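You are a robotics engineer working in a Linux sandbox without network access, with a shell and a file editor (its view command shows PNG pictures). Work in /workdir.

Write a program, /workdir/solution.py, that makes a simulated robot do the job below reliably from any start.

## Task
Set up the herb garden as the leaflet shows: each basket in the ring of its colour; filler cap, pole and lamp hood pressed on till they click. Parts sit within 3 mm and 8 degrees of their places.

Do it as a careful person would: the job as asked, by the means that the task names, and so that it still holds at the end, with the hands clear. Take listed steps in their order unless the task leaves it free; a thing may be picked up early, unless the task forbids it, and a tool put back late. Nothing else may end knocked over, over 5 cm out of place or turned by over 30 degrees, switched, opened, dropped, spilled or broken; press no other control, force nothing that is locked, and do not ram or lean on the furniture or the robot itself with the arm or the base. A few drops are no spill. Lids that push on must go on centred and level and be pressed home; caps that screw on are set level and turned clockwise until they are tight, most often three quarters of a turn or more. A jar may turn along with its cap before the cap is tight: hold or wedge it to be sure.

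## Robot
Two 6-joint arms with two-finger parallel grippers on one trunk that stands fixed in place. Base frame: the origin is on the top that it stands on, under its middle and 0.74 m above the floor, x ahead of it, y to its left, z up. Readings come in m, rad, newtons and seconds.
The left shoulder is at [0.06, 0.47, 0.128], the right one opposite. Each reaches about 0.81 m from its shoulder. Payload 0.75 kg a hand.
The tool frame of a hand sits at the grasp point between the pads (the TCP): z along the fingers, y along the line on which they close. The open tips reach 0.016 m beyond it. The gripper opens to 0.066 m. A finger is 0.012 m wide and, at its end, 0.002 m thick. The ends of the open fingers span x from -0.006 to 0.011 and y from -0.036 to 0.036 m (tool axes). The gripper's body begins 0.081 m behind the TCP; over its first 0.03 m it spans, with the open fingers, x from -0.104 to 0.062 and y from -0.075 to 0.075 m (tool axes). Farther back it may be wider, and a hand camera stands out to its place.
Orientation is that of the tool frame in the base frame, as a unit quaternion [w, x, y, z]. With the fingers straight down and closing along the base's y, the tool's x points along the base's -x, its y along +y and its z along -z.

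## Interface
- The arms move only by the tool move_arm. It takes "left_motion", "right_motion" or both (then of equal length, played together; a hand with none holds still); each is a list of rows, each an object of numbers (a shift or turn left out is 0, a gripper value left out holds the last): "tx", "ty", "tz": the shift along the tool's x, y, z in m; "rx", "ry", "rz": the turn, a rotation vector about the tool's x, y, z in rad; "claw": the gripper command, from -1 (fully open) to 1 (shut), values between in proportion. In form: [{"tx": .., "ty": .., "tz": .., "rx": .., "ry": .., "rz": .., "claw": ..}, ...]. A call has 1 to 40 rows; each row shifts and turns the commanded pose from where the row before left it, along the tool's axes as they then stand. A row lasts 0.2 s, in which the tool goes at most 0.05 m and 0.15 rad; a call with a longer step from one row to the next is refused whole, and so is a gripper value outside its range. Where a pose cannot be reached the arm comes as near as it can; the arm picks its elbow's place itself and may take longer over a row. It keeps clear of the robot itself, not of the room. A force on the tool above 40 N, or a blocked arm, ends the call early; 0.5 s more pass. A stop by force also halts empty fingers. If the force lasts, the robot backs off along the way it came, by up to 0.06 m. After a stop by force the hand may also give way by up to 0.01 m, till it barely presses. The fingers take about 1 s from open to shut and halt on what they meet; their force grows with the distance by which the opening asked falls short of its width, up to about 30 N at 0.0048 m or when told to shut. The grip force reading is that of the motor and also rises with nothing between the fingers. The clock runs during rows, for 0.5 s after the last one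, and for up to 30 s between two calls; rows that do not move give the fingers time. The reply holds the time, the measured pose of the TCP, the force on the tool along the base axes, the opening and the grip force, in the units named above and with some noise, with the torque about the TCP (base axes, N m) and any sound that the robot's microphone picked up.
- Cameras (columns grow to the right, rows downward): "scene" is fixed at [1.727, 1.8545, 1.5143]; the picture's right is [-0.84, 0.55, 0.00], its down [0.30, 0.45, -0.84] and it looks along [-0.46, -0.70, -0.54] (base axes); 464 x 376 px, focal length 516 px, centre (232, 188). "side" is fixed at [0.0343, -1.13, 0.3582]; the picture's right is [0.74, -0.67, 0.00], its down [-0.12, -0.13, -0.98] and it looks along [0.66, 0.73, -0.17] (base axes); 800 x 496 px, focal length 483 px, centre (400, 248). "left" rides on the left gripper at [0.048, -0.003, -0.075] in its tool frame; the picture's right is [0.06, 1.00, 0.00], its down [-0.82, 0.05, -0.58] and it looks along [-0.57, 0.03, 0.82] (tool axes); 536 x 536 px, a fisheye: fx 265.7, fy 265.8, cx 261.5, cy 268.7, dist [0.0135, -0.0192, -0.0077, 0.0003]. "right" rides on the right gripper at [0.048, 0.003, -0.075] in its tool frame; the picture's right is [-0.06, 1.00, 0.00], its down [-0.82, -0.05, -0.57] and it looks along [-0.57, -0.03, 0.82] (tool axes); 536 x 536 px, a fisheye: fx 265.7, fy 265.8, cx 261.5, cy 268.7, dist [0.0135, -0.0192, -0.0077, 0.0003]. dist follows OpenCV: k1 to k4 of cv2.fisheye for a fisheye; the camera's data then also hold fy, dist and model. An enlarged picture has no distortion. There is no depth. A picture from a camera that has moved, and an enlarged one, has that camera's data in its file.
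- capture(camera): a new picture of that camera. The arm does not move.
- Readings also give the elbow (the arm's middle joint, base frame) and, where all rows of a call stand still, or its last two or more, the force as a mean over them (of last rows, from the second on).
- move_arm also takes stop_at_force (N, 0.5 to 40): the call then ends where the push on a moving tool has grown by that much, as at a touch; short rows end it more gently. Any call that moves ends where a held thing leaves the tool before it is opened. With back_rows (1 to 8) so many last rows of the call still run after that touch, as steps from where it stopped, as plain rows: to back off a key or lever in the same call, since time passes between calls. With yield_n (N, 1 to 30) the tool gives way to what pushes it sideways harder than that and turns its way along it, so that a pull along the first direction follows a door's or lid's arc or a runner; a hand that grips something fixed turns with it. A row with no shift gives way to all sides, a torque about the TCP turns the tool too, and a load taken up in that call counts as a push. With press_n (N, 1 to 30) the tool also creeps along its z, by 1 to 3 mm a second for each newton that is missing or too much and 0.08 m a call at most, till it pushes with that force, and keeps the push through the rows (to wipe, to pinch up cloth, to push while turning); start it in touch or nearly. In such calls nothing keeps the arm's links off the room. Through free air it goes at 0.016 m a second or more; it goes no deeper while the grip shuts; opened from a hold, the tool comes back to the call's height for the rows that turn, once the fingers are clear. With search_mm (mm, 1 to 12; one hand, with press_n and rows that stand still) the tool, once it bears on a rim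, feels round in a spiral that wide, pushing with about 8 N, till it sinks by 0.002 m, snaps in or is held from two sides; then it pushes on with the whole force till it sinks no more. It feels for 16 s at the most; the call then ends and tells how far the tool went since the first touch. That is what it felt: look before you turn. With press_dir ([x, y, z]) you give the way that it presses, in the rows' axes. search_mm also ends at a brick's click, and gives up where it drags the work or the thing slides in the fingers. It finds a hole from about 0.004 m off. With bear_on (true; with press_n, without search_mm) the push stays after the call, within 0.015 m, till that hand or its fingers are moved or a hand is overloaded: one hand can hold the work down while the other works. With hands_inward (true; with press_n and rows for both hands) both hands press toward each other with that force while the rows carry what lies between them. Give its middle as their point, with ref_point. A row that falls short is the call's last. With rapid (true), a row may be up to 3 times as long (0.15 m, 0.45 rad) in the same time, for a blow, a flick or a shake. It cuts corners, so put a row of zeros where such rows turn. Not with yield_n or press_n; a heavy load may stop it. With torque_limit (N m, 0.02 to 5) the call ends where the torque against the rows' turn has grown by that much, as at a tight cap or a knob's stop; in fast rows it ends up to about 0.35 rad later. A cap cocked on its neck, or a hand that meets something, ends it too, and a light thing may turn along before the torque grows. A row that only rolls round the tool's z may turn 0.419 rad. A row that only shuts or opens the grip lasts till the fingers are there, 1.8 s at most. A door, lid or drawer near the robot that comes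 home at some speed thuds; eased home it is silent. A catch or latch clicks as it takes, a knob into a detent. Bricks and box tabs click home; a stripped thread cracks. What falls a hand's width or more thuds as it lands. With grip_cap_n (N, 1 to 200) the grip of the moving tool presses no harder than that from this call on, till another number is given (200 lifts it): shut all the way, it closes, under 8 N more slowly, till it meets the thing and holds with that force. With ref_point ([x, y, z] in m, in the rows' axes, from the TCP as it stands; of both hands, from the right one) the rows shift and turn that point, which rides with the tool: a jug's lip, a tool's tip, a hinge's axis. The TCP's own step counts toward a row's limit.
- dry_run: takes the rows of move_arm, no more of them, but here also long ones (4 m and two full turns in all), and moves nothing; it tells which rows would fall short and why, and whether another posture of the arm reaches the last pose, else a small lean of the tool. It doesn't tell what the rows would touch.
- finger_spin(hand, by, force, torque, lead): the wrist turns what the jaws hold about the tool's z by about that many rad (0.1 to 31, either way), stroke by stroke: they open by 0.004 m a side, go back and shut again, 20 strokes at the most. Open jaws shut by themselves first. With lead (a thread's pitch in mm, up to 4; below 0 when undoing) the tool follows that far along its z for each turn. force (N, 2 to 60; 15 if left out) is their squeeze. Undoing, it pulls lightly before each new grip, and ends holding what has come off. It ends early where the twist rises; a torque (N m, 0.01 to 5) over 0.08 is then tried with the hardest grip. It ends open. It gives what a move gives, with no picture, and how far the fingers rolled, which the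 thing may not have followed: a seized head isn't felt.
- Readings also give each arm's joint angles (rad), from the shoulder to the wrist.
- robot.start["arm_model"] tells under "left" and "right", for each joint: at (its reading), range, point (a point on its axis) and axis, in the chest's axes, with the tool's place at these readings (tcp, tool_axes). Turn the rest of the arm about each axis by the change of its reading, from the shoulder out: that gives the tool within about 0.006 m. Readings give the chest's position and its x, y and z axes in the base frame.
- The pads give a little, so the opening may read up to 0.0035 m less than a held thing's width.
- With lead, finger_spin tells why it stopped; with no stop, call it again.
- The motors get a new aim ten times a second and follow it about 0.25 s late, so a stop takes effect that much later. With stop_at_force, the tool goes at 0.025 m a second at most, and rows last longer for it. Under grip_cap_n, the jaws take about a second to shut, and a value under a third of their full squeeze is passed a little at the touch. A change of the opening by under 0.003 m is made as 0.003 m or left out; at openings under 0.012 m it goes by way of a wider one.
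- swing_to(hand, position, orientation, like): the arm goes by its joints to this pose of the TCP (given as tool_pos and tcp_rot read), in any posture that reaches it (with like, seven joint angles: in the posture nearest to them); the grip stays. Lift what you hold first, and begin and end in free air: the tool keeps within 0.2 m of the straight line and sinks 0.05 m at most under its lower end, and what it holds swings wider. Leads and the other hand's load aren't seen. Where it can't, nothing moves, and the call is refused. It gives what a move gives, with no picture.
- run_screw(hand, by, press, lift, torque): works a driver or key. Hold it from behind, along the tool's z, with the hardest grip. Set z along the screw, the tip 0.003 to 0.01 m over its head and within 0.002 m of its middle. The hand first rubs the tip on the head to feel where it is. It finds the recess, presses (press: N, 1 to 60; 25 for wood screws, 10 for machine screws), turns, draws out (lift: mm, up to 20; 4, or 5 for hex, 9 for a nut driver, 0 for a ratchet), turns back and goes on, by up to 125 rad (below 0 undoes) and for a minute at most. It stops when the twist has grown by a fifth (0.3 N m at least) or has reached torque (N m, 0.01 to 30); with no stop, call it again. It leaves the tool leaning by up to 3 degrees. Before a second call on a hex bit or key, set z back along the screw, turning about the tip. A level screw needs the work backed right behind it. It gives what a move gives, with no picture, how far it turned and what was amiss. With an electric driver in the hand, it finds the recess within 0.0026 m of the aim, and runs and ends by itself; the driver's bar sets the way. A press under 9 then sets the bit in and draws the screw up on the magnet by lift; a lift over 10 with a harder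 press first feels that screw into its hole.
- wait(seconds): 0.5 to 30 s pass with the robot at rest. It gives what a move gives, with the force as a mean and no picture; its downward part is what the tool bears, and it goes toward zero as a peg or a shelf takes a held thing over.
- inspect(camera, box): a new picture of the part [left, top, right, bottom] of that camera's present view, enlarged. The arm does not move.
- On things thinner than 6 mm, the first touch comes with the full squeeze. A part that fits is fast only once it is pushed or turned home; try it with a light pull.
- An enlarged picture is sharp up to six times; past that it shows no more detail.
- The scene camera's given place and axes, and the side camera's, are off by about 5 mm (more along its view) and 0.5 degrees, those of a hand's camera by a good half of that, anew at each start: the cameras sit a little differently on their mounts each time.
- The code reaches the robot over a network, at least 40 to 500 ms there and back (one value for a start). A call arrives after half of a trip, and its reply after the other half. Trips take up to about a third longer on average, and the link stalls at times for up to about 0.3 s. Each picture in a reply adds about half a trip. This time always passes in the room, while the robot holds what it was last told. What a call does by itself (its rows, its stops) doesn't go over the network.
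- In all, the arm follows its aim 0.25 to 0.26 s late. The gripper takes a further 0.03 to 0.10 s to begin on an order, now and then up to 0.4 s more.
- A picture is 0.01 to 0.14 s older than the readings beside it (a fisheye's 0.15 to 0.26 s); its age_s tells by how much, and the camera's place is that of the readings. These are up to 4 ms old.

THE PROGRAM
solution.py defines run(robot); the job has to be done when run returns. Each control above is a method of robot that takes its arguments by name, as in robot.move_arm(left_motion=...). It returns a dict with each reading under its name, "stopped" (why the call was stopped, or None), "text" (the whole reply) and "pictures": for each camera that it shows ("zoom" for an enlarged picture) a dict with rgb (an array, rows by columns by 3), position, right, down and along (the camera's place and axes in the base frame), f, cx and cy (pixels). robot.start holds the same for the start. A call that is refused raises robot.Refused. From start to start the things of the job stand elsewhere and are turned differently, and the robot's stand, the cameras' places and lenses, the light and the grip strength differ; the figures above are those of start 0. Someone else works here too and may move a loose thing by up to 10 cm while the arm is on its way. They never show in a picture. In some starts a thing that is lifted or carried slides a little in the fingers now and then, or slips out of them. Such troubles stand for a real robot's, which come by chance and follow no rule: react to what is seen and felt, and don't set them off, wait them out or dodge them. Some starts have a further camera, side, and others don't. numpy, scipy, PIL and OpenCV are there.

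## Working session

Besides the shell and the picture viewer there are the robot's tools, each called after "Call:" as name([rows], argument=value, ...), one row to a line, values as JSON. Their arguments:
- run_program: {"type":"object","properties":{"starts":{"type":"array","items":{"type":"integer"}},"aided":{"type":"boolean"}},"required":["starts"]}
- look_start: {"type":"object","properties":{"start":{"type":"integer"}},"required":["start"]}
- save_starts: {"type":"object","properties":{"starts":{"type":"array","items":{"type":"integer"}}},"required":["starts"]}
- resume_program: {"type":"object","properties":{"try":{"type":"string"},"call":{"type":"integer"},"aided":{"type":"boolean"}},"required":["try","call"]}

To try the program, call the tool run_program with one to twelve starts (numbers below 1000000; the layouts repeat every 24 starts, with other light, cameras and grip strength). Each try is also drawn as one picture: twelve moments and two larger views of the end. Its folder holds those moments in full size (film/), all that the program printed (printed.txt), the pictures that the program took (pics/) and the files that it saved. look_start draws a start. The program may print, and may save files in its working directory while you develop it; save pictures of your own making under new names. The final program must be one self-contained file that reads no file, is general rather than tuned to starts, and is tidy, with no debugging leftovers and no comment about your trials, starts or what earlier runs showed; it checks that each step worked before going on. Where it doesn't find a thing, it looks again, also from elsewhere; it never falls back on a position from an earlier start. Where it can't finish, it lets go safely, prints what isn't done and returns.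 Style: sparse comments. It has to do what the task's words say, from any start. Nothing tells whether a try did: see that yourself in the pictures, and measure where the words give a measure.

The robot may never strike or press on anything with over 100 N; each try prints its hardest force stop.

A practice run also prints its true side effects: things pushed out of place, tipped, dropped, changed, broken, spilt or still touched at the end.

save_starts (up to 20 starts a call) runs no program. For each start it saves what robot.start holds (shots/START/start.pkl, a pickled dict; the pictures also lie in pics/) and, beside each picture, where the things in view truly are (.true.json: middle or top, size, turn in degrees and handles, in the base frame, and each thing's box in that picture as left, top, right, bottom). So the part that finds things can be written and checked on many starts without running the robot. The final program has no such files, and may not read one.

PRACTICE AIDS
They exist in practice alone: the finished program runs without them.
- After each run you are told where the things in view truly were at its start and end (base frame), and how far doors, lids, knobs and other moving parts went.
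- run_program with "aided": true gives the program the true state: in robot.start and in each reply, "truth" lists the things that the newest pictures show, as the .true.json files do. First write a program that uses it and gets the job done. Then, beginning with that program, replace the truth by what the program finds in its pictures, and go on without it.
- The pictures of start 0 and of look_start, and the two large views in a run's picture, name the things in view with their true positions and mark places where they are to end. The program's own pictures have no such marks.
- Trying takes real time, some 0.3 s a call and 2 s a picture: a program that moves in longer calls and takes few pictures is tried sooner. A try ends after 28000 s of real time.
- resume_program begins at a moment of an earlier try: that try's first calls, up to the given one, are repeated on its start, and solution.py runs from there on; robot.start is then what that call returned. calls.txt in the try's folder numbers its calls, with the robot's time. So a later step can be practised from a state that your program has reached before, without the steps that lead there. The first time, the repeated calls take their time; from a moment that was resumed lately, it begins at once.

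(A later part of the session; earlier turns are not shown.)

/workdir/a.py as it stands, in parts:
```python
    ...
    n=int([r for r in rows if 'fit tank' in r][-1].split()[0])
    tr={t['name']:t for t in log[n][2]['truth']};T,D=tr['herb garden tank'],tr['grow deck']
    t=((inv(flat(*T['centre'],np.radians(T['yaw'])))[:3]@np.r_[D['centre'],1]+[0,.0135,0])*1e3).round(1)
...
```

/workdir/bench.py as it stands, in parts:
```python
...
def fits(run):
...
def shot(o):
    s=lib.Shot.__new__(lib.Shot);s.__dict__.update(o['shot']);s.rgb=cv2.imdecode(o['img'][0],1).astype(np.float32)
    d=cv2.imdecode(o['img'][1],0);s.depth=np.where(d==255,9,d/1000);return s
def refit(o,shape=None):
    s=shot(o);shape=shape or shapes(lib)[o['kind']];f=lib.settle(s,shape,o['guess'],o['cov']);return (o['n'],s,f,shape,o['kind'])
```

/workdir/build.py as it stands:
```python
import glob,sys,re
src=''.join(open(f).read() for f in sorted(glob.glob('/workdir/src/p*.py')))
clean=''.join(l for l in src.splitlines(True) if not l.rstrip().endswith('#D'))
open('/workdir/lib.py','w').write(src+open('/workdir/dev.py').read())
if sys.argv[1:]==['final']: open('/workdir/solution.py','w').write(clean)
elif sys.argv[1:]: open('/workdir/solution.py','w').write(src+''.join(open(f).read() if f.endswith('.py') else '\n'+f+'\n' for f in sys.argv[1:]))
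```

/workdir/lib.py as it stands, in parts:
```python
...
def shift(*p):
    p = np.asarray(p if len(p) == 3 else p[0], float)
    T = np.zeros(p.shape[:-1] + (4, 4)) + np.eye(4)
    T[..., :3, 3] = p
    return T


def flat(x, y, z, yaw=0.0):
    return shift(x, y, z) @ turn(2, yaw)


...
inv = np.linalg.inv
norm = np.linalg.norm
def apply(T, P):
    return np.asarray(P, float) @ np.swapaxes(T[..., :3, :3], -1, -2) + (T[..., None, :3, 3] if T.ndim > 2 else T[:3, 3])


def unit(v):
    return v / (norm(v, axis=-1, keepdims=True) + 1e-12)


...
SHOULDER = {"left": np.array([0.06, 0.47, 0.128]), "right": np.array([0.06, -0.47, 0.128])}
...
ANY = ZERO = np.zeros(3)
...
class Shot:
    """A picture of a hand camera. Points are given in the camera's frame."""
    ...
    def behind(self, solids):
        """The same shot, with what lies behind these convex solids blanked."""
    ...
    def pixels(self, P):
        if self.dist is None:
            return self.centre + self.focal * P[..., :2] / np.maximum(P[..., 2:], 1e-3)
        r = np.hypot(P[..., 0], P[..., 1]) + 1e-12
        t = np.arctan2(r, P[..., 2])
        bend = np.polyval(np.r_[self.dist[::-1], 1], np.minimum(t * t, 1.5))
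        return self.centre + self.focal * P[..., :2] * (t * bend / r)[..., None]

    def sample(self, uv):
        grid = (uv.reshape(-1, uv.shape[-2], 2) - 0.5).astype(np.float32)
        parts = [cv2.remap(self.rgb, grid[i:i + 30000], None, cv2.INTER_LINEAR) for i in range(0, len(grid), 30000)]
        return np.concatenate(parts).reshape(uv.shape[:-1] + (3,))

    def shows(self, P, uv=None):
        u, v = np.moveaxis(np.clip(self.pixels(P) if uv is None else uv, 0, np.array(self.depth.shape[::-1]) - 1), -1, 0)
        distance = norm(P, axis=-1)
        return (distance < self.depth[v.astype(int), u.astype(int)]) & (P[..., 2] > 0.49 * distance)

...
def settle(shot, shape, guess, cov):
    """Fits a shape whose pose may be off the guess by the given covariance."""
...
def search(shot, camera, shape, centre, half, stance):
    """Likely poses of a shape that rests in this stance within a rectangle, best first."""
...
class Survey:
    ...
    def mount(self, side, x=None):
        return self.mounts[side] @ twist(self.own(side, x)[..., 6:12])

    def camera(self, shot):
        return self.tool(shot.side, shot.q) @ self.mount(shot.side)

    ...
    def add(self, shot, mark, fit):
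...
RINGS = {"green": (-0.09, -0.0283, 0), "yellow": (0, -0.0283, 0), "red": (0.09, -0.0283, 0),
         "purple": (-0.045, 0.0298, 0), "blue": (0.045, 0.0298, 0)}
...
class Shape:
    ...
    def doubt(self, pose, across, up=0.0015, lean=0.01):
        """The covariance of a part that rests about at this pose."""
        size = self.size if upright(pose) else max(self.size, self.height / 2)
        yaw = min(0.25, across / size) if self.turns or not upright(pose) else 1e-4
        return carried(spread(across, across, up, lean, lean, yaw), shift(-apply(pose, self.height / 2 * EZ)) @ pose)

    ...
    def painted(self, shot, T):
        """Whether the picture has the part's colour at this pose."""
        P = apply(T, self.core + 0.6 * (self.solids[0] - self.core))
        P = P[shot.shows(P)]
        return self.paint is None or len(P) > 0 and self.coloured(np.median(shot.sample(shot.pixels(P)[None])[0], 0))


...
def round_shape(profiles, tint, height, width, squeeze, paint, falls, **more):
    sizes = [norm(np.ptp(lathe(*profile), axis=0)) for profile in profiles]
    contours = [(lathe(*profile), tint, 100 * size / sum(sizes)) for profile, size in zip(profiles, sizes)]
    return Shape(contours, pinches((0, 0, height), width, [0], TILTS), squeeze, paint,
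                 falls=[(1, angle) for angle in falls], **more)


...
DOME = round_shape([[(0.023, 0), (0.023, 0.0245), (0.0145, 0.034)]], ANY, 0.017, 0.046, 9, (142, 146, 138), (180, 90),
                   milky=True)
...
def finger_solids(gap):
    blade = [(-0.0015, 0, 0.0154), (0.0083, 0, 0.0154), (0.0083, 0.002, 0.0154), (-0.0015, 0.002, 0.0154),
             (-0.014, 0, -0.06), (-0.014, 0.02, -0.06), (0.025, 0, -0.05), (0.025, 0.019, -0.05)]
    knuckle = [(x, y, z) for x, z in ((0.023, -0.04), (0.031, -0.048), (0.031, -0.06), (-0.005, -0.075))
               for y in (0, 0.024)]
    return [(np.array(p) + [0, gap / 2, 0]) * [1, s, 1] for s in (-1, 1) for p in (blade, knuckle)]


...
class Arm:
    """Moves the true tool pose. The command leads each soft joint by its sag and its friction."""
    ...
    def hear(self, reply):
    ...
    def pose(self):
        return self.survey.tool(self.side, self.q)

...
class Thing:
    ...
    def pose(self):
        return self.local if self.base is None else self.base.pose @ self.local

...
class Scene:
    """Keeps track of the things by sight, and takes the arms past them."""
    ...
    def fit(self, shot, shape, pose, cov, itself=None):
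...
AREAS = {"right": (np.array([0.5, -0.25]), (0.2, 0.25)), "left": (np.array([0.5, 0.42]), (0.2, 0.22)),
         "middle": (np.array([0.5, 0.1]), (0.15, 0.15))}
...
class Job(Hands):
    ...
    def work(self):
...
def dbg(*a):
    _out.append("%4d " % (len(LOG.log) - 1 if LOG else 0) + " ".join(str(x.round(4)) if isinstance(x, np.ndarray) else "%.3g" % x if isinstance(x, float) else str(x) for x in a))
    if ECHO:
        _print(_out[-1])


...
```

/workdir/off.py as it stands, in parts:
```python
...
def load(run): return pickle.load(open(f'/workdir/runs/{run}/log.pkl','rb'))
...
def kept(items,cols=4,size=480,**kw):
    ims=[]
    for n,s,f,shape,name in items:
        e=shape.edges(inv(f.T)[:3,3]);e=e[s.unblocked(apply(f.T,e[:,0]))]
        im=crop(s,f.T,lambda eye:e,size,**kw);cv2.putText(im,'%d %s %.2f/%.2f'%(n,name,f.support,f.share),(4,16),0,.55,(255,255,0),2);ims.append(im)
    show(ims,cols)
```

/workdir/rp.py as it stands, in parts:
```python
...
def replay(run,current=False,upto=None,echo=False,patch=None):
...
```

View /tmp/n.png

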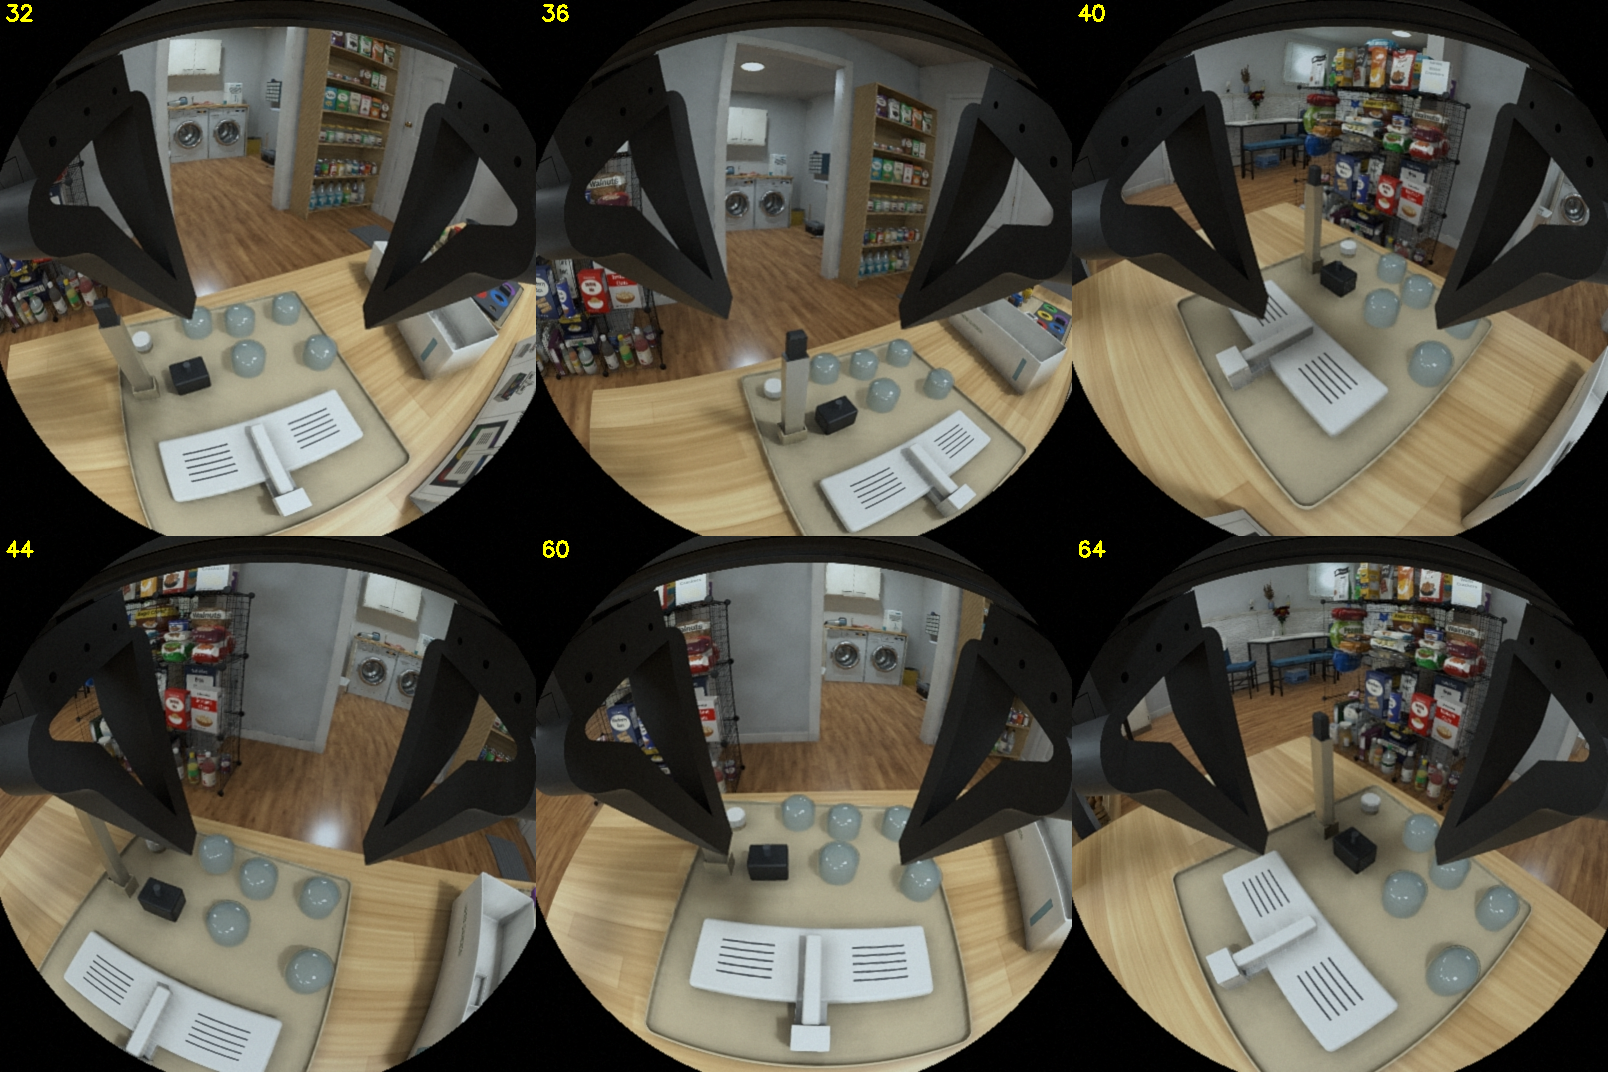

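```bash
cd /workdir && export OMP_NUM_THREADS=1 && cat > b2.py <<'E'
import rp,off
from off import np
S={}
def patch(m):
    m.KEPT=None;old=m.Scene.discover
    def discover(self,shots,shape,*a,**k):
        if shape is m.DOME and 'shots' not in S: S['shots']=shots;S['things']=list(self.things)
        return old(self,shots,shape,*a,**k)
    m.Scene.discover=discover
m,job=rp.replay('014_start14',upto=57,patch=patch);job.things=S['things']
for s in S['shots']:
    cam=job.survey.camera(s)
    c=m.search(s,cam,m.DOME,*m.AREAS['left'],m.DOME.stances[0])
    print('cands',[T[:2,3].round(3).tolist() for T in c])
    for at in ((.552,.386),(.614,.373),(.516,.297)):
        T=m.flat(*at,.004);f=job.fit(s,m.DOME,T,m.DOME.doubt(T,.003,.003));sh=m.DOME
        P=m.apply(f.T,sh.core+.6*(sh.solids[0]-sh.core));P=P[s.shows(P)];rgb=np.median(s.sample(s.pixels(P)[None])[0],0)
        print('  ',at,round(f.support,2),round(f.share,2),sh.painted(s,f.T),rgb,np.linalg.norm(rgb/rgb.sum()-np.array(sh.paint)/sum(sh.paint)).round(3))
E
python3 b2.py
```

```text
cands [[0.605, 0.294], [0.651, 0.512], [0.632, 0.432], [0.437, 0.34], [0.425, 0.512], [0.41, 0.343], [0.364, 0.424], [0.517, 0.294], [0.701, 0.389], [0.448, 0.458]]
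   (0.552, 0.386) 0.92 1.0 True [129.5488 144.0581 142.416 ] 0.029
   (0.614, 0.373) 0.92 1.0 True [128.6406 143.7725 141.9395] 0.03
   (0.516, 0.297) 0.94 1.0 True [128.2949 142.1016 141.6377] 0.03
cands [[0.636, 0.531], [0.625, 0.535], [0.609, 0.294], [0.632, 0.428], [0.513, 0.294], [0.456, 0.512], [0.41, 0.347], [0.686, 0.535], [0.437, 0.347], [0.448, 0.462]]
   (0.552, 0.386) 0.96 1.0 True [119.0498 133.625  130.9688] 0.029
   (0.614, 0.373) 0.86 1.0 True [118.4434 133.083  131.2686] 0.031
   (0.516, 0.297) 0.94 1.0 True [116.7969 131.0732 128.269 ] 0.029
cands [[0.632, 0.432], [0.617, 0.5], [0.448, 0.458], [0.613, 0.37], [0.437, 0.336], [0.567, 0.282], [0.356, 0.439], [0.41, 0.34], [0.494, 0.29], [0.598, 0.282]]
   (0.552, 0.386) 0.95 1.0 True [111.4678 126.9185 125.8975] 0.035
   (0.614, 0.373) 0.88 0.84 True [111.8867 125.8613 125.0991] 0.033
   (0.516, 0.297) 0.91 1.0 True [115.269  128.7109 128.1411] 0.031
cands [[0.636, 0.432], [0.709, 0.297], [0.456, 0.504], [0.441, 0.336], [0.617, 0.282], [0.517, 0.297], [0.625, 0.37], [0.655, 0.447], [0.429, 0.543], [0.452, 0.447]]
   (0.552, 0.386) 0.92 1.0 True [117.875  130.6064 128.0845] 0.026
   (0.614, 0.373) 0.98 1.0 True [115.917  128.5156 126.2495] 0.027
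   (0.516, 0.297) 0.77 1.0 True [118.9414 132.0986 129.9883] 0.028
```

```bash
cd /workdir && export OMP_NUM_THREADS=1 && cat > stock.py <<'E'
"""stock(run): (job, shots per side) right after take_stock, rebuilt with the current lib from the run's pictures"""
import rp,off,pickle,os
from lib import *
def stock(run,work=None):
    S=[]
    def patch(m):
        m.KEPT=None;m.Scene.travel=lambda self,arm,goal,gap=None:None;m.print=lambda *a:None
        def look(self):
            log=m.LOG
            while log.old[len(log.log)][0]!='capture':
                e=log.old[len(log.log)];log.log.append(e)
                if not isinstance(e[2],str) and 'clock' in e[2]: last=e[2]
            self.hear(last);shot=m.Shot(log.capture()['pictures'][self.side]);shot.side,shot.q,shot.gap=self.side,self.q,self.gap
            S.append(shot.behind([apply(inv(self.survey.mount(self.side)),s) for s in finger_solids(self.gap)]));return S[-1]
        m.Arm.look=look;m.Job.work=m.Job.take_stock
        if work: work(m)
    m,job=rp.replay(run,True,patch=patch)
    return m,job,S
E
cat > b2.py <<'E'
from stock import *
import glob,collections
V={'old':lambda c:.6*c.mean(-1)-1.4*np.ptp(c,axis=-1),
   'own':lambda c:.6*c.mean(-1)-1.4*np.ptp(c*[1.04,.965,1],axis=-1),
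   'own2':lambda c:.3*c.mean(-1)-1.6*np.ptp(c*[1.07,.965,.98],axis=-1),
   'blue':lambda c:c@[-1.5,.7,.8]}
R=collections.defaultdict(list)
for d in sorted(glob.glob('runs/01[34]_start*'))[::2]+['runs/014_start14']:
    def only(m):
        old=m.Scene.discover;m.Scene.discover=lambda self,shots,shape,*a,**k:old(self,shots,shape,*a,**k) if shape is m.DOME else []
    m,job,S=stock(d[5:],only);domes=[t.pose[:2,3] for t in job.things if t.shape is m.DOME and not t.lost]
    if len(domes)<5: domes.append(np.array([.552,.386]))
    for name,f in V.items():
        def grey(self,f=f):
            s=copy.copy(self);s.rgb=np.repeat(f(self.rgb)[...,None].astype(np.float32),3,-1);return s
        m.Shot.greyness=grey;hits=np.zeros(5)
        for s in S[6:10]:
            c=np.array([T[:2,3] for T in m.search(s,job.survey.camera(s),m.DOME,*m.AREAS['left'],m.DOME.stances[0])])
            hits+=[norm(c-p,axis=1).min()<.007 for p in domes]
        R[name].append(hits)
for k,v in R.items(): print(k,np.mean(v).round(2),np.min(v,1))
E
time python3 b2.py
```

```text
old 3.62 [3. 3. 4. 3. 1. 4. 3. 4. 3. 3. 0.]
own 3.82 [3. 3. 4. 3. 1. 4. 3. 4. 3. 3. 3.]
own2 3.87 [3. 4. 4. 3. 2. 4. 3. 4. 3. 3. 4.]
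blue 3.91 [3. 4. 4. 3. 3. 4. 4. 4. 3. 3. 4.]
real	2m8.625s
user	2m6.898s
sys	0m1.664s
```

```bash
cd /workdir && echo "== 16"; grep -n "carry right red" -A62 runs/014_start16/dbg.txt | cut -d- -f2- | cut -c1-130 | grep -v "travel\|fit cone\|fit deck" | head -52; echo "== 19"; grep -n "carry left pump" -B1 -A26 runs/014_start19/dbg.txt | cut -d- -f2- | cut -c1-130 | grep -v "travel\|dome\|hood\|cap\|trim" | head -48
```

```text
== 16
0.3416  0.0018] 0.0197 grip 9 to [0.5524 0.0008 0.0451]
 204   fit red basket 1 1 [-1.6  0.4  2.6 -3.  -0.7 -0. ]
 204   fit green basket 1 0.905 [ 0.4  1.9  0.7  0.2  0.8 -0. ]
 204   fit yellow basket 1 0.936 [-1.1  1.5  1.6 -2.3  0.1  0. ]
 204    trim [-3.3114  0.9275  0.019 ] -2.41
 207   fit red basket 1 1 [ 0.  -0.4  0.2 -3.6 -0.3  0. ]
 207   at grasp [ 1.2 -1.7  0.5  2.6  1.6  1. ] -1.2
 207    trim [-1.7553  0.5483  0.0769] -1.2
 208    trim [2.1881 0.1252 0.0034] -2.84
 209    trim [-0.0074 -0.2607  0.1023] -3.66
 210   gap 0.0394 0.039
 213   fit red basket 1 0.845 [ 0.4 -0.2 -0.1 -4.6 -4.3 -0.2]
 218   fit red basket 0.988 0.845 [ 0.2 -0.3 -0.1 -3.3 -2.1 -0. ]
 221   fit red basket 1 0.845 [ 0.5 -0.2 -0.2 -4.  -6.  -0.2]
 221    trim [ 1.4125 -0.0311  0.0514] -3.5
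 222    trim [-1.2249 -1.0012  0.1661] -3.65
 223    trim [-1.1883 -0.0367 -0.0063] -5.08
 224    trim [ 0.9092  0.0342 -0.0427] -0.265
 225    trim [-1.3716 -0.1066 -0.0657] 1.64
 226    trim [-1.1397 -0.1849  0.0195] 0.39
 227   at place [ 3.4  1.9  6.8 16.6 -3.9 -2.6]
 228   at place [ 3.9  2.9  6.9 24.8 -5.9 -1. ]
 230   fit red basket 1 0.745 [  0.2  -0.9  -0.2 -21.8  -0.9  -0.1]
 230   holds [4.  1.  6.7] 0.00726 0
 230 BLOCKED red basket
 233   fit red basket 0.988 0.847 [  0.3  -0.8  -0.2 -18.6  -0.4  -0.2]
 237   fit red basket 1 0.847 [  0.2  -0.9  -0.1 -20.1   0.6  -0.1]
 240   fit red basket 1 0.847 [  0.3  -0.8  -0.2 -19.   -0.6  -0.2]
 240    trim [1.4082 1.1663 0.0812] 0.661
 241    trim [ 0.5571  0.2    -0.1064] -1.99
 242    trim [-1.6898 -0.3718  0.0524] -3.73
 243    trim [-0.0591  0.4976 -0.0119] -4.89
 244   at place [-0.3  0.4  6.5 12.9  0.2  2.3]
 245   at place [-0.3  0.4  6.6 14.   0.3  3.1]
 247   fit red basket 1 0.745 [  0.3  -0.9  -0.2 -21.   -1.2  -0.1]
 247   holds [-0.3  0.1  6.5] 0.0135 0
 247 BLOCKED red basket
 250   fit red basket 1 0.847 [  0.3  -0.8  -0.2 -18.9  -1.3  -0.2]
 254   fit red basket 0.988 0.847 [  0.2  -0.9  -0.2 -20.3  -0.1  -0.2]
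 257   fit red basket 0.988 0.847 [  0.4  -0.8  -0.2 -20.1  -1.6  -0.1]
 257    trim [-0.012   0.7216 -0.1724] -1.21
 258    trim [ 1.1988  0.5604 -0.0186] -1.04
 259    trim [0.3061 0.6552 0.0984] -1.4
 260    trim [ 0.6475  0.0059 -0.0541] -0.81
 261   at place [-0.6  1.8  6.7 12.5 -1.2 -0.6]
 262   at place [-0.4  2.8  6.7 23.9  1.4 -0.4]
 264   fit red basket 1 0.745 [  0.3  -0.9  -0.2 -22.4  -0.3  -0.1]
 264   holds [0.5 2.2 6.4] 0.0237 0
 264 BLOCKED red basket
 267   fit red basket 1 0.847 [  0.3  -0.9  -0.2 -23.3  -0.6  -0.1]
-
0.3416  0.0046] 0 grip 9 to [0.5538 0.0013 0.0452]
== 19
  73   choose left -0.00138
76:  73 carry left pump [0.5341 0.493  0.003 ] 0.0216 grip 7 to [0.4606 0.1013 0.0042]
  77   fit pump 1 1 [ 1.1 -1.2 -0.8  2.1 -1.1 -3.2]
  77   fit pole 0.912 0.636 [-0.5 -0.4 -1.3 -1.5 -1.8 -9.7]
  80   fit pump 1 0.976 [ 0.   0.3  0.7  0.6  1.3 -0.5]
  80   at grasp [ 0.8 -1.3  0.1  3.  -4.  -2.5] -0.548
  85   gap 0.0313 0.032
  88   fit pump 1 0.8 [ 0.   0.2  0.2 -0.5  3.6  4.7]
  88 SETBACK the pump lies badly in the fingers
  94   fit pump 0.985 0.8 [-0.1  0.2  0.3  0.9  4.9  4.9]
  97   fit pump 1 0.8 [0.2 0.2 0.1 0.  1.3 3.7]
-
 107   choose left -0.00177
109: 107 carry left pump [0.5354 0.4918 0.0028] 0 grip 7 to [0.4606 0.1013 0.0042]
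 111   fit pump 1 1 [ 0.3  0.3 -0.6  2.9 -1.1  6.7]
 111   fit pole 0.895 0.601 [ 0.8 -0.8 -0.   4.2 -4.6 18.4]
 114   fit pump 1 0.965 [-0.   0.1  0.7 -0.5  1.  -3. ]
 114   at grasp [ 0.2 -1.5  0.5 -0.2 -7.4  0.6] -0.497
 118   gap 0.0313 0.032
 121   fit pump 0.986 0.812 [ 0.   0.3  0.3  5.9  7.1 -0.5]
 121 SETBACK the pump lies badly in the fingers
 127   fit pump 1 0.812 [-0.2  0.4  0.4  7.9 11.9  0.3]
 130   fit pump 1 0.8 [ 0.   0.3  0.3  5.4  7.4 -1.7]
 131   at place [ 0.4 -0.3  1.8 -2.8 -3.1 -5.6]
 131   at place [ 0.4 -0.3  1.8 -2.8 -3.1 -5.6]
 133   fit pump 1 0.812 [0.2 0.3 0.2 7.4 4.2 0.1]
 133   holds [ 0.3 -0.1  1.5] 0.00602 0.00361
 135   choose left -0.00111
136: 135 carry left pump [0.5357 0.4921 0.0029] 0 grip 7 to [0.4606 0.1013 0.0042]
 139   fit pump 1 1 [ 0.3  0.  -0.6  2.1 -0.9  1.9]
 139   fit pole 0.857 0.592 [ 0.8  0.5  0.1  2.2 -0.7 -5.1]
 142   fit pump 1 1 [ 0.1 -0.1  0.2  0.5  0.5 -2.2]
 142   at grasp [-1.8 -0.7 -1.3 -1.2 -8.6 -4.2] 2.13
 148   gap 0.0313 0.032
 151   fit pump 1 0.8 [ 0.9  0.2  0.8  4.  10.  15.5]
 151 SETBACK the pump lies badly in the fingers
 158   fit pump 0.985 0.8 [ 0.9  0.2  0.8  5.6  9.4 15.9]
 161   fit pump 0.971 0.8 [ 1.1  0.1  0.7  1.7  7.1 13.5]
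 163   at place [-0.1  1.   1.2 -5.2  0.5 -4.4]
 163   at place [-0.1  1.   1.2 -5.2  0.5 -4.4]
 165   fit pump 0.985 0.8 [ 1.1  0.2  0.7  3.3  5.4 13.8]
-
 167   choose left -0.000645
165: 167 carry left pump [0.5361 0.4921 0.0025] 0 grip 7 to [0.4606 0.1013 0.0042]
 171   fit pump 1 1 [-0.2  1.3 -0.1  2.5 -1.9  6. ]
 171   fit pole 0.862 0.608 [ 0.4 -0.4  0.  11.1 -5.9  7.3]
 174   fit pump 1 1 [ 0.2  0.1  0.1  1.7 -1.4 -1.2]
 174   at grasp [ -5.7  -0.2  -5.7  -0.1 -15.2   3.4] 7.96
```

```bash
cd /workdir && for k in 10 12 19; do echo == $k; grep -B6 -A14 "SETBACK the [a-z ]* is not where" runs/014_start$k/dbg.txt | grep -v "travel\|trim" | cut -c1-130; done; grep -h "ASTRAY\|REFUSED\|out of reach" runs/014_start*/dbg.txt | cut -c1-150 | head; grep -c "BLOCKED" runs/014_start*/dbg.txt | tr '\n' ' '; grep -h "PRESSED" runs/014_start*/dbg.txt | cut -c1-80 | awk '{print $3,$4,$5,$6,$7,$8,$9}' | sort | column -c 200
```

```text
== 10
  87   choose left 0.00855
  87 carry left pump [0.5495 0.4638 0.0026] 0.0548 grip 17 to [0.4685 0.0957 0.0039]
  91   fit pump 0.988 1 [-0.2 -0.2 -0.1  0.3  0.1 -8.7]
  91   fit lamp hood 0.685 0.49 [ 0.3 -0.   0.1 -0.3  1.3  1.4]
  91   fit dome 0.11 1 [ 0.8 -1.9  0.3  0.  -0.2 -0. ]
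  91 SETBACK the dome is not where it was
 103   found 0.877 [0.521  0.4094 0.0055] -3.34 0.0622
 103   found 0.857 [0.5202 0.4083 0.03  ] 141 3.1
 103 SEEK dome [0.5461 0.3937 0.    ] 7
 115 CLOSER 0.86 3
 115 CANDIDATE False [ 0.5208  0.4093  0.0056  0.0326 -0.0582]
 115   choose left 0.00855
 115 carry left pump [0.5486 0.4633 0.0024] 0.000313 grip 17 to [0.4685 0.0957 0.0039]
== 12
 787   holds [-0.7 -0.5 -0.3] 0.00978 0.023
 787   sits True
 787   choose left 0.00768
 787 carry left lamp hood [0.3451 0.4092 0.0038] 0.00115 grip 6 to [0.4363 0.2063 0.1817]
 792   fit lamp hood 0.104 0.862 [-0.1 -0.1 -0.1  0.9  0.3 -2.7]
 792 SETBACK the lamp hood is not where it was
 804   found 0.985 [0.4069 0.3876 0.0036] 91.7 0.00225
 804 SEEK lamp hood [0.4149 0.4136 0.    ] 2
 804 CANDIDATE False [0.4069 0.3876 0.0036 0.0022 1.6001]
 804   choose left 0.00769
 804 carry left lamp hood [0.4069 0.3876 0.0036] 0.00225 grip 6 to [0.4363 0.2063 0.1817]
 808   fit lamp hood 0.945 0.868 [ 0.7 -0.2 -0.4 -4.9  0.5 -1.8]
 811   fit lamp hood 0.922 0.467 [  0.1  -0.5  -0.  -12.4   1.1   4.6]
 811   at grasp [ 2.6 -0.   0.3 -1.6 -1.  -1.1] -0.78
== 19
 814 carry left pole [0.5444 0.5336 0.0016] 0.0126 grip 0 to [0.4372 0.2058 0.044 ]
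 819   fit pole 0.621 1 [  -0.    -2.4   -0.7    2.4    4.7 -114.3]
 823   fit pole 0.543 1 [-0.1 -0.5  0.3  5.7  3.6 29.9]
 823 SETBACK the pole is not where it was
 835   found 0.941 [0.5431 0.5334 0.003 ] 89.6 0.0975
 835 SEEK pole [0.5479 0.5334 0.    ] 2
 847 CLOSER 0.952 3
 847 CANDIDATE False [0.5414 0.5339 0.0037 0.1072 1.5593]
 847   choose left 0.008
 847 carry left pole [0.5414 0.5339 0.0037] 0.107 grip 1 to [0.4372 0.2058 0.044 ]
 852   fit pole 0.942 1 [ 0.  -0.6 -0.3 -1.1 -1.3 -0.9]
 208 STOPPED the tank is out of reach
runs/014_start10/dbg.txt:3 runs/014_start12/dbg.txt:0 runs/014_start13/dbg.txt:0 runs/014_start14/dbg.txt:0 runs/014_start15/dbg.txt:1 runs/014_start16/dbg.txt:4 runs/014_start17/dbg.txt:0 runs/014_start18/dbg.txt:0 runs/014_start19/dbg.txt:0 runs/014_start20/dbg.txt:1 runs/014_start21/dbg.txt:0 runs/014_start9/dbg.txt:3 bash: column: command not found
```

```bash
cd /workdir && grep -h -B1 "BLOCKED" runs/014_start{9,10,15,20}/dbg.txt | grep -v "^--" | paste - - | cut -c1-110; grep -h "PRESSED" runs/014_start*/dbg.txt | sed 's/.*PRESSED //; s/\([0-9]\.[0-9]\)[0-9]*/\1/g; s/  */ /g' | sort | paste - - - ; grep -h "press tilt" runs/014_start*/dbg.txt | awk '{printf "%s:%s ", $4,$5}'; echo; grep -h "DOUBT\|sits False" runs/014_start*/dbg.txt | awk '{print $2,$3,$4}' | sort | uniq -c; grep -h "choose" runs/014_start*/dbg.txt | awk '$4<0.002{printf "%s:%s ", $3,$4}'; echo; grep -h "pushed" runs/014_start*/dbg.txt | awk '{print $3}' | sort | uniq -c
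```

```text
 588   holds [ 3.5 -2.3  7.7] 0.00681 0	 588 BLOCKED dome
 635   holds [ 3.6 -2.2  5.1] 0.253 0	 635 BLOCKED dome
 654   holds [ 3.3 -4.2  4.2] 0.247 0	 654 BLOCKED dome
 568   holds [ 3.1 -3.7  3. ] 0.166 0	 568 BLOCKED dome
 646   holds [ 3.3 -3.6  4.6] 0.231 0	 646 BLOCKED dome
 663   holds [ 4.1 -2.2  7.6] 0.0321 0	 663 BLOCKED dome
 650   holds [ 2.  -1.9  5.4] 0.191 0	 650 BLOCKED dome
 566   holds [ 2.8 -2.4  4.8] 0.187 0	 566 BLOCKED dome
filler cap True [ 0.1 -0.8 -0.0]	filler cap True [ 0.1 -0.8 0.2]	filler cap True [ 0.7 -0.4 -0.1]
filler cap True [ 1.0 -1.2 0.1]	filler cap True [ 1.5 -1.4 -0.0 ]	filler cap True [ 1.8 -1.5 -0.2]
filler cap True [ 2.2 -2.3 -0.1]	filler cap True [ 3.4 -2.6 0.9]	filler cap True [ 3.5 -2.7 0.0]
filler cap True [ 4.5 -2.2 0.4]	lamp hood True [ 0.3 -0.4 -0.5]	lamp hood True [ 0.4 -0.1 -0.7]
lamp hood True [ 0.4 0.0 -1.2]	lamp hood True [ 0.4 0.2 -1.2]	lamp hood True [ 1.3 0.1 -0.9]
lamp hood True [ 1.4 -0.7 -1.3 ]	lamp hood True [-0.3 -0.1 -1.1 ]	lamp hood True [-0.4 0.9 -0.9]
lamp hood True [-0.6 -0.0 -0.8]	lamp hood True [-1.4 0.1 -1.1]	pole True [ 0.1 -0.0 -1.7]
pole True [ 0.3 -0.6 -1.3]	pole True [ 0.3 -0.7 -1.8 ]	pole True [ 0.9 -0.6 -0.8]
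pole True [ 1.0 -1.3 -2.1]	pole True [ 2.0 0.8 -2.0]	pole True [ 2.1 -0.6 -1.4]
pole True [ 2.5 0.0 -2.0]	pole True [-0.7 -0.0 -1.6]	pole True [-0.9 0.9 -1.8]
166:0.0112 180:0.0116 180:0.00409 166:0.0109 180:0.0116 180:0.00386 166:0.0113 180:0.0116 180:0.00422 166:0.011 180:0.0117 180:0.00361 166:0.0112 180:0.0116 180:0.00408 166:0.0114 180:0.0117 180:0.0105 166:0.0108 180:0.0116 180:0.00357 166:0.0112 180:0.0116 180:0.00352 166:0.0114 180:0.0116 180:0.00387 166:0.011 180:0.0116 180:0.004 
      3 DOUBT cone 
      1 DOUBT deck 
      2 DOUBT dome 
      1 DOUBT pump 
left:-0.00138 left:-0.00177 left:-0.00111 left:-0.000645 right:0.0017 
     30 12
     27 21
```

View /workdir/runs/014_start19/film.png

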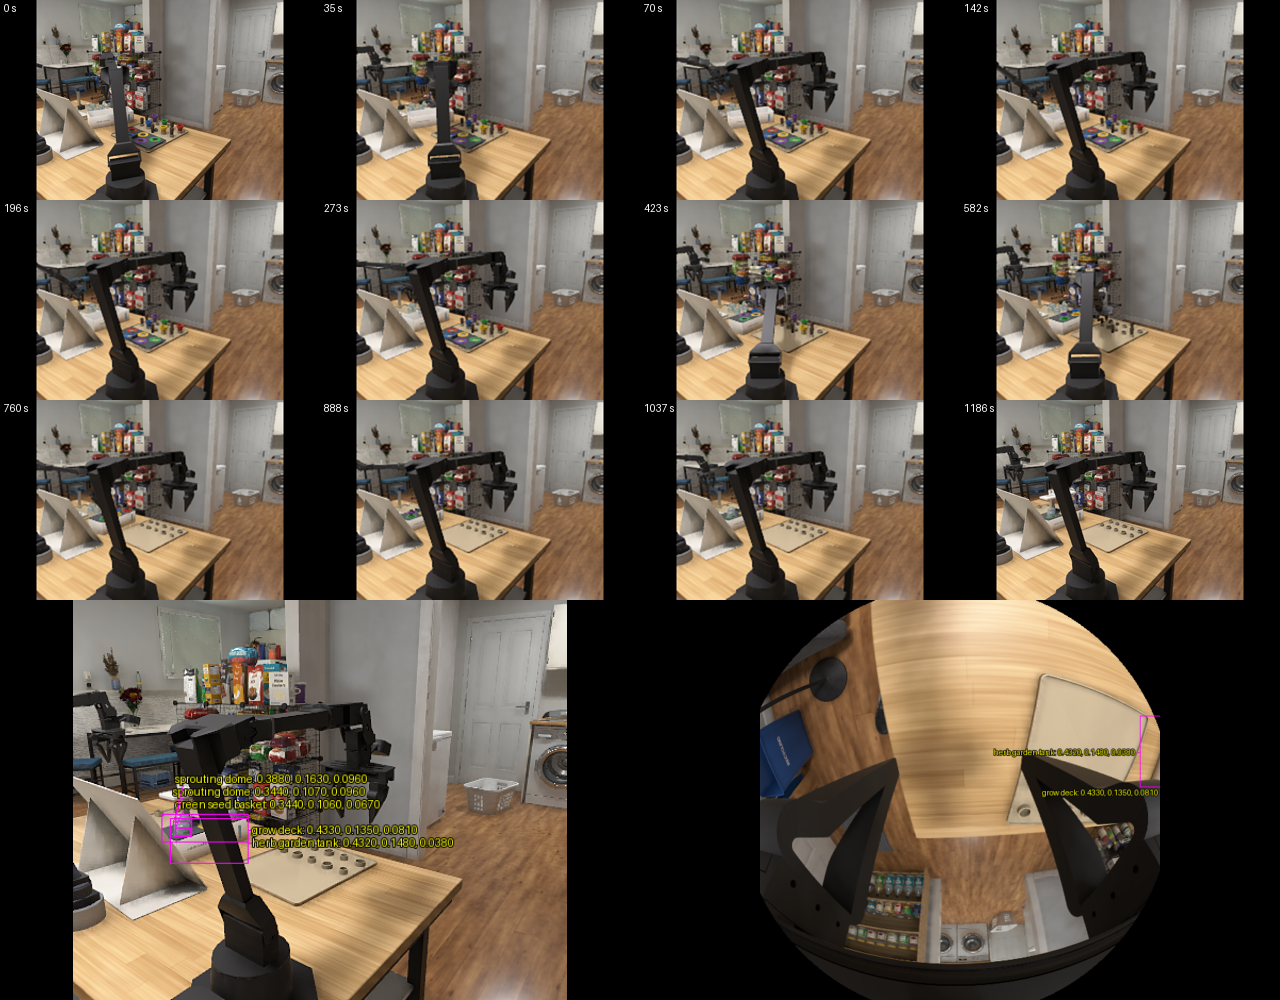

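```bash
cd /workdir && export OMP_NUM_THREADS=1 && cat > drift.py <<'E'
"""drift.py RUN: per kind, true minus believed at the second look, last trim residual and drift while sinking (radial, tangential; mm)"""
import off,glob,re,sys,collections
from off import np
from lib import *
R=collections.defaultdict(list)
v=lambda r:np.array(r[r.index('[')+1:r.index(']')].split(),float)
names={'dome':'sprouting dome','cone':'peat cone','basket':'seed basket','pump':'water pump'}
for d in sorted(glob.glob(f'runs/{sys.argv[1]}_start*')):
    L=open(d+'/dbg.txt').read().split('\n');log=off.load(d[5:]);kind=None
    for i,l in enumerate(L):
        m=re.search(r'carry (\w+) (.*?) \[',l)
        if m: side,kind=m.group(1),m.group(2).split()[-1];seat=np.array(l[l.rindex('[')+1:l.rindex(']')].split(),float);u=unit((seat-SHOULDER[side])[:2]);B=np.array([u,[-u[1],u[0]]]);done=False
        if kind and not done and 'at place' in l:
            done=True;j=i-1
            while 'trim' in L[j] or 'holds' in L[j]: j-=1
            n=int(L[j].split()[0]);first=-v(L[j+1])[:2];last=-v(L[i-1])[:2]
            h=next(x for x in L[i:] if 'holds' in x);k=L.index(h,i)
            tr=log[n][2]['truth'];err=np.full(2,np.nan)
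            if kind in names:
                c=[t for t in tr if names[kind] in t['name'] and t['centre'][2]>seat[2]+.028];D=[t for t in tr if t['name']=='herb garden tank']
                if c and D:
                    T=flat(*D[0]['centre'],np.radians(D[0]['yaw']))@shift(0,-.0135,0);c=max(c,key=lambda t:t['centre'][2])
                    p=apply(inv(T),c['centre'])[:2];q=min([np.zeros(2)] if kind=='pump' else [np.array(a[:2]) for a in RINGS.values()],key=lambda a:norm(a-p))
                    if norm(p-q)<.008: err=B@((p-q)*1e3-first)
            R[kind].append(np.r_[err,B@last,B@v(h)[:2]-B@last,v(h)[2],'BLOCKED' in L[k+1],float(L[i-1].split()[-1])])
for k,a in R.items():
    a=np.array(a);ok=a[:,7]==0
    print('%-7s'%k,len(a),'err',np.nanmean(a[:,:2],0).round(1),np.nanstd(a[:,:2],0).round(1),'trim',a[:,2:4].mean(0).round(1),a[:,2:4].std(0).round(1),'drift',a[ok,4:6].mean(0).round(1),a[ok,4:6].std(0).round(1),'blocked',(~ok).sum())
    if k=='dome': print(a[~ok].round(1))
E
python3 drift.py 014 2>&1 | grep -v Warn
```

```text
  print('%-7s'%k,len(a),'err',np.nanmean(a[:,:2],0).round(1),np.nanstd(a[:,:2],0).round(1),'trim',a[:,2:4].mean(0).round(1),a[:,2:4].std(0).round(1),'drift',a[ok,4:6].mean(0).round(1),a[ok,4:6].std(0).round(1),'blocked',(~ok).sum())
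  var = nanvar(a, axis=axis, dtype=dtype, out=out, ddof=ddof,
pump    14 err [-0.3 -0. ] [0.6 0.8] trim [-0.  0.] [0.3 0.5] drift [0.3 0. ] [0.5 0.5] blocked 0
deck    11 err [nan nan] [nan nan] trim [-0.2 -0.1] [0.4 0.4] drift [0.5 0.3] [0.9 0.8] blocked 0
basket  51 err [0.  0.5] [0.7 0.8] trim [-0.  -0.1] [0.4 0.4] drift [0.8 0.2] [1.  0.9] blocked 1
cone    50 err [0.4 0.1] [0.8 0.8] trim [-0.1 -0. ] [0.5 0.5] drift [-0.2  0. ] [0.7 0.8] blocked 0
dome    50 err [0.8 0.7] [0.7 0.6] trim [-0. -0.] [0.5 0.3] drift [0.2 0. ] [0.8 0.8] blocked 7
[[ nan  nan  0.5  0.1  4.2 -1.1  3.   1.  -0.9]
 [ 1.4  1.7  0.7  0.1  4.1 -1.   4.6  1.  -0.2]
 [ 1.5  1.   0.2  0.1  2.6 -0.2  5.4  1.  -2. ]
 [ 1.7  0.8 -0.3  0.3  5.8  0.6  5.1  1.  -3. ]
 [ nan  nan  0.5  0.1  3.2  0.2  4.8  1.  -0.4]
 [ nan  nan  0.3  0.4  3.9 -0.1  7.7  1.  -1.4]
 [ 1.8 -0.   0.8 -0.2  3.3  1.1  5.1  1.  -0.7]]
cap     10 err [nan nan] [nan nan] trim [-0.1  0.1] [0.3 0.5] drift [ 0.6 -0.2] [0.6 0.5] blocked 0
pole    10 err [nan nan] [nan nan] trim [0.1 0. ] [0.5 0.4] drift [-0.3 -0.3] [0.6 0.5] blocked 0
hood    10 err [nan nan] [nan nan] trim [-0.   0.2] [0.6 0.2] drift [ 0.2 -0.7] [0.5 0.3] blocked 0
```

```bash
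cd /workdir && export OMP_NUM_THREADS=1 && python3 build.py && cat > b2.py <<'E'
import bench,off,lib
from lib import *
items=[]
for k in (9,10):
    F=bench.fits(f'014_start{k}');seen=set();H=[o for o in F if o['kind']=='DOME' and o['held']]
    for o in H:
        if o['n'] in seen: continue
        seen.add(o['n'])
    pick={9:(575,578,581,588),10:(555,558,561,568)}[k]
    print(k,sorted(seen))
    ns=sorted(seen);bl={9:588,10:568}[k] if {9:588,10:568}[k] in ns else None
    i=min(range(len(ns)),key=lambda i:abs(ns[i]-{9:568,10:588}[k]))
    for n in ns[max(i-3,0):i+1]: items.append(bench.refit([o for o in H if o['n']==n][0]))
off.kept(items,4,470,gamma=.9)
E
python3 b2.py
```

```text
9 [572, 577, 580, 588, 591, 595, 598, 602, 618, 624, 627, 635, 638, 642, 645, 654, 657, 661, 664, 670, 686, 690, 693, 697, 715, 721, 724, 730, 747, 753, 756, 760]
10 [557, 561, 564, 568, 571, 575, 578, 586, 603, 608, 611, 615, 631, 636, 639, 646, 649, 653, 656, 663, 666, 670, 673, 677, 695, 701, 704, 712, 729, 735, 738, 745]
```

View /tmp/m.png

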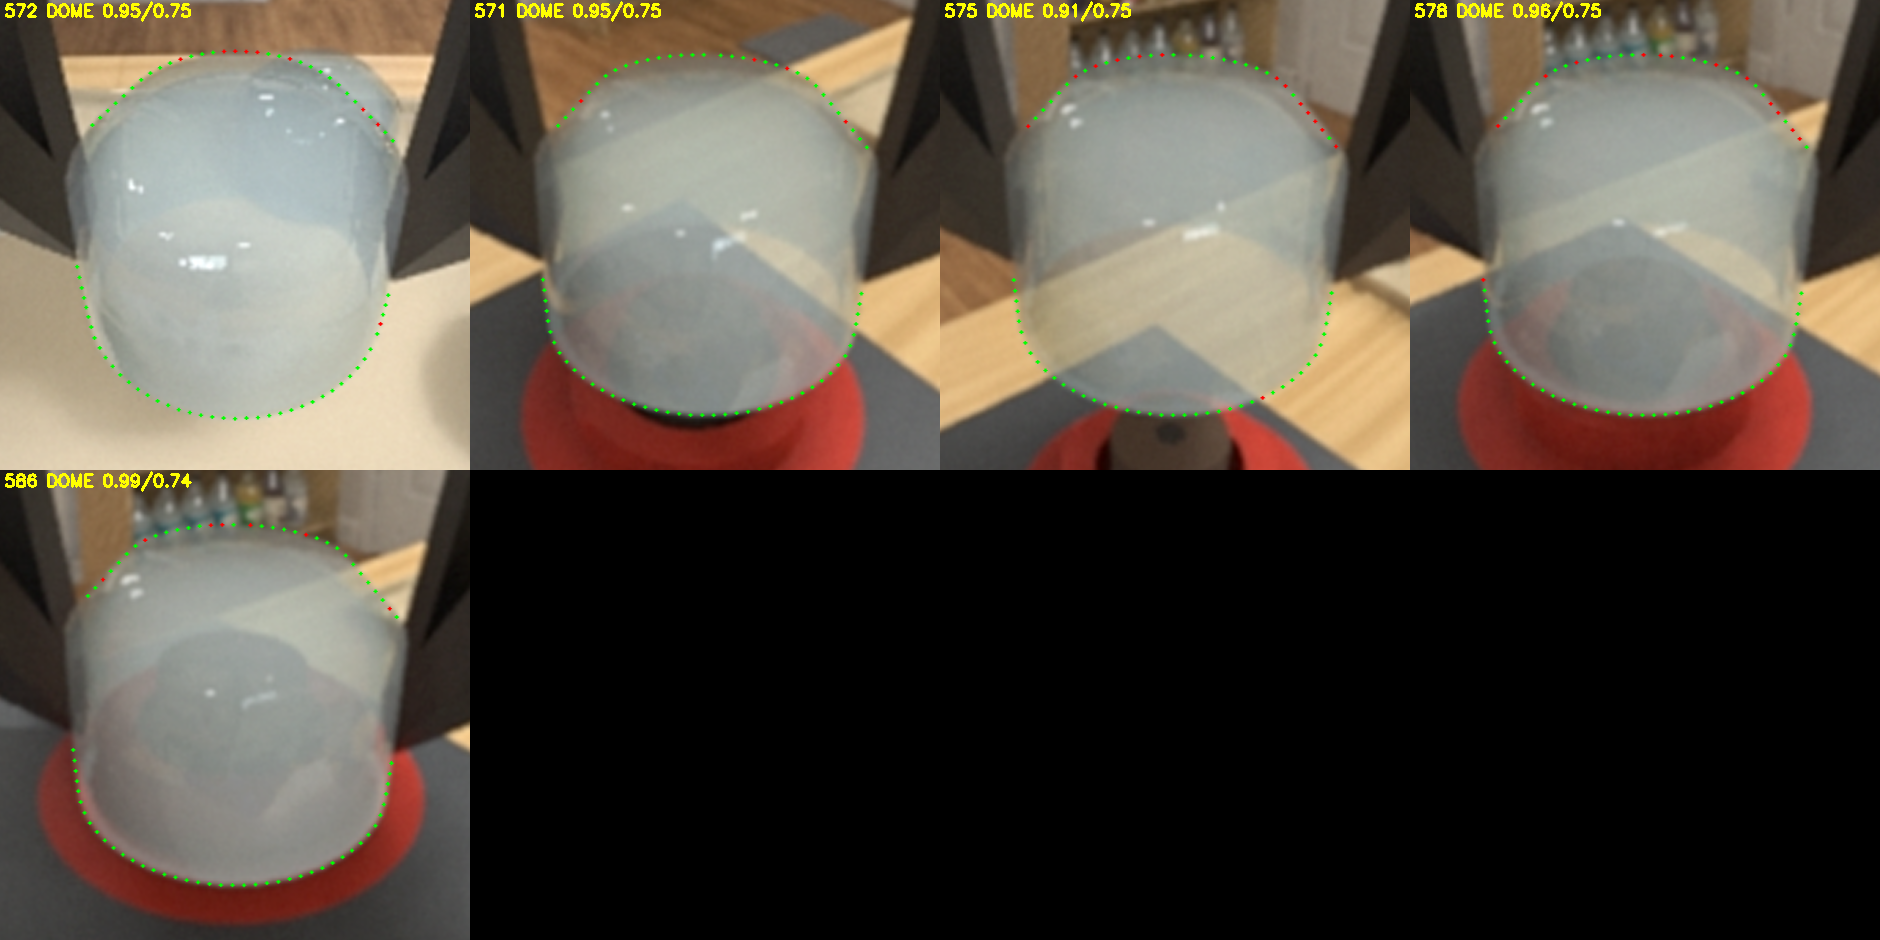

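```bash
cd /workdir && export OMP_NUM_THREADS=1 && cat > b2.py <<'E'
import bench,off,lib
from lib import *
# seated domes against the deck of the same picture, height left free, for several model radii
for r in (.0228,.023,.0232,.0234):
    shape=round_shape([[(r,0),(r,.0245),(r-.0085,.034)]],ANY,.017,.046,9,(142,146,138),(180,90),milky=True);Z=[]
    for k in (9,10):
        F=bench.fits(f'014_start{k}')
        for a,o in zip(F,F[1:]):
            if o['kind']=='DOME' and not o['held'] and (o['cam']@o['T'])[2,3]>.05 and o['share']>.6:
                G=o['cam']@o['guess'];f=settle(bench.shot(o),shape,o['guess'],shape.doubt(G,.003,.004,.001))
                d=(o['cam']@f.T-G)[:3,3]*1e3;u=unit((G-o['cam'])[:2,3]);Z.append([d[:2]@u,d[2],norm(f.T[:3,3])*1e3,f.support])
    Z=np.array(Z);near=Z[:,2]<200
    print(r,near.sum(),Z[near].mean(0).round(2),Z[near].std(0).round(2),'far',Z[~near].mean(0).round(2))
E
python3 b2.py; grep -h "gap" runs/014_start*/dbg.txt | awk '{s[$4]+=$3;n[$4]++}END{for(k in s)print k,s[k]/n[k]}'
```

```text
0.0228 11 [  0.06   0.98 149.97   0.82] [ 1.11  1.34 13.38  0.09] far [  0.02   1.05 249.47   0.8 ]
0.023 11 [  0.56   0.12 150.97   0.82] [ 1.47  1.63 13.1   0.1 ] far [  0.27  -0.02 250.61   0.8 ]
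0.0232 11 [  0.71  -0.19 151.33   0.81] [ 0.75  0.57 12.84  0.09] far [  0.5   -0.57 251.21   0.8 ]
0.0234 11 [  0.8   -0.89 151.98   0.8 ] [ 0.89  1.12 12.13  0.11] far [  1.11  -1.55 252.38   0.79]
0.033 0.0325125
0.006 0.00734545
0.044 0.04308
0.028 0.02651
0.046 0.04482
0.039 0.0387314
0.012 0.0132909
0.021 0.020044
0.003 0.00270667
0.022 0.02103
0.032 0.0312
```

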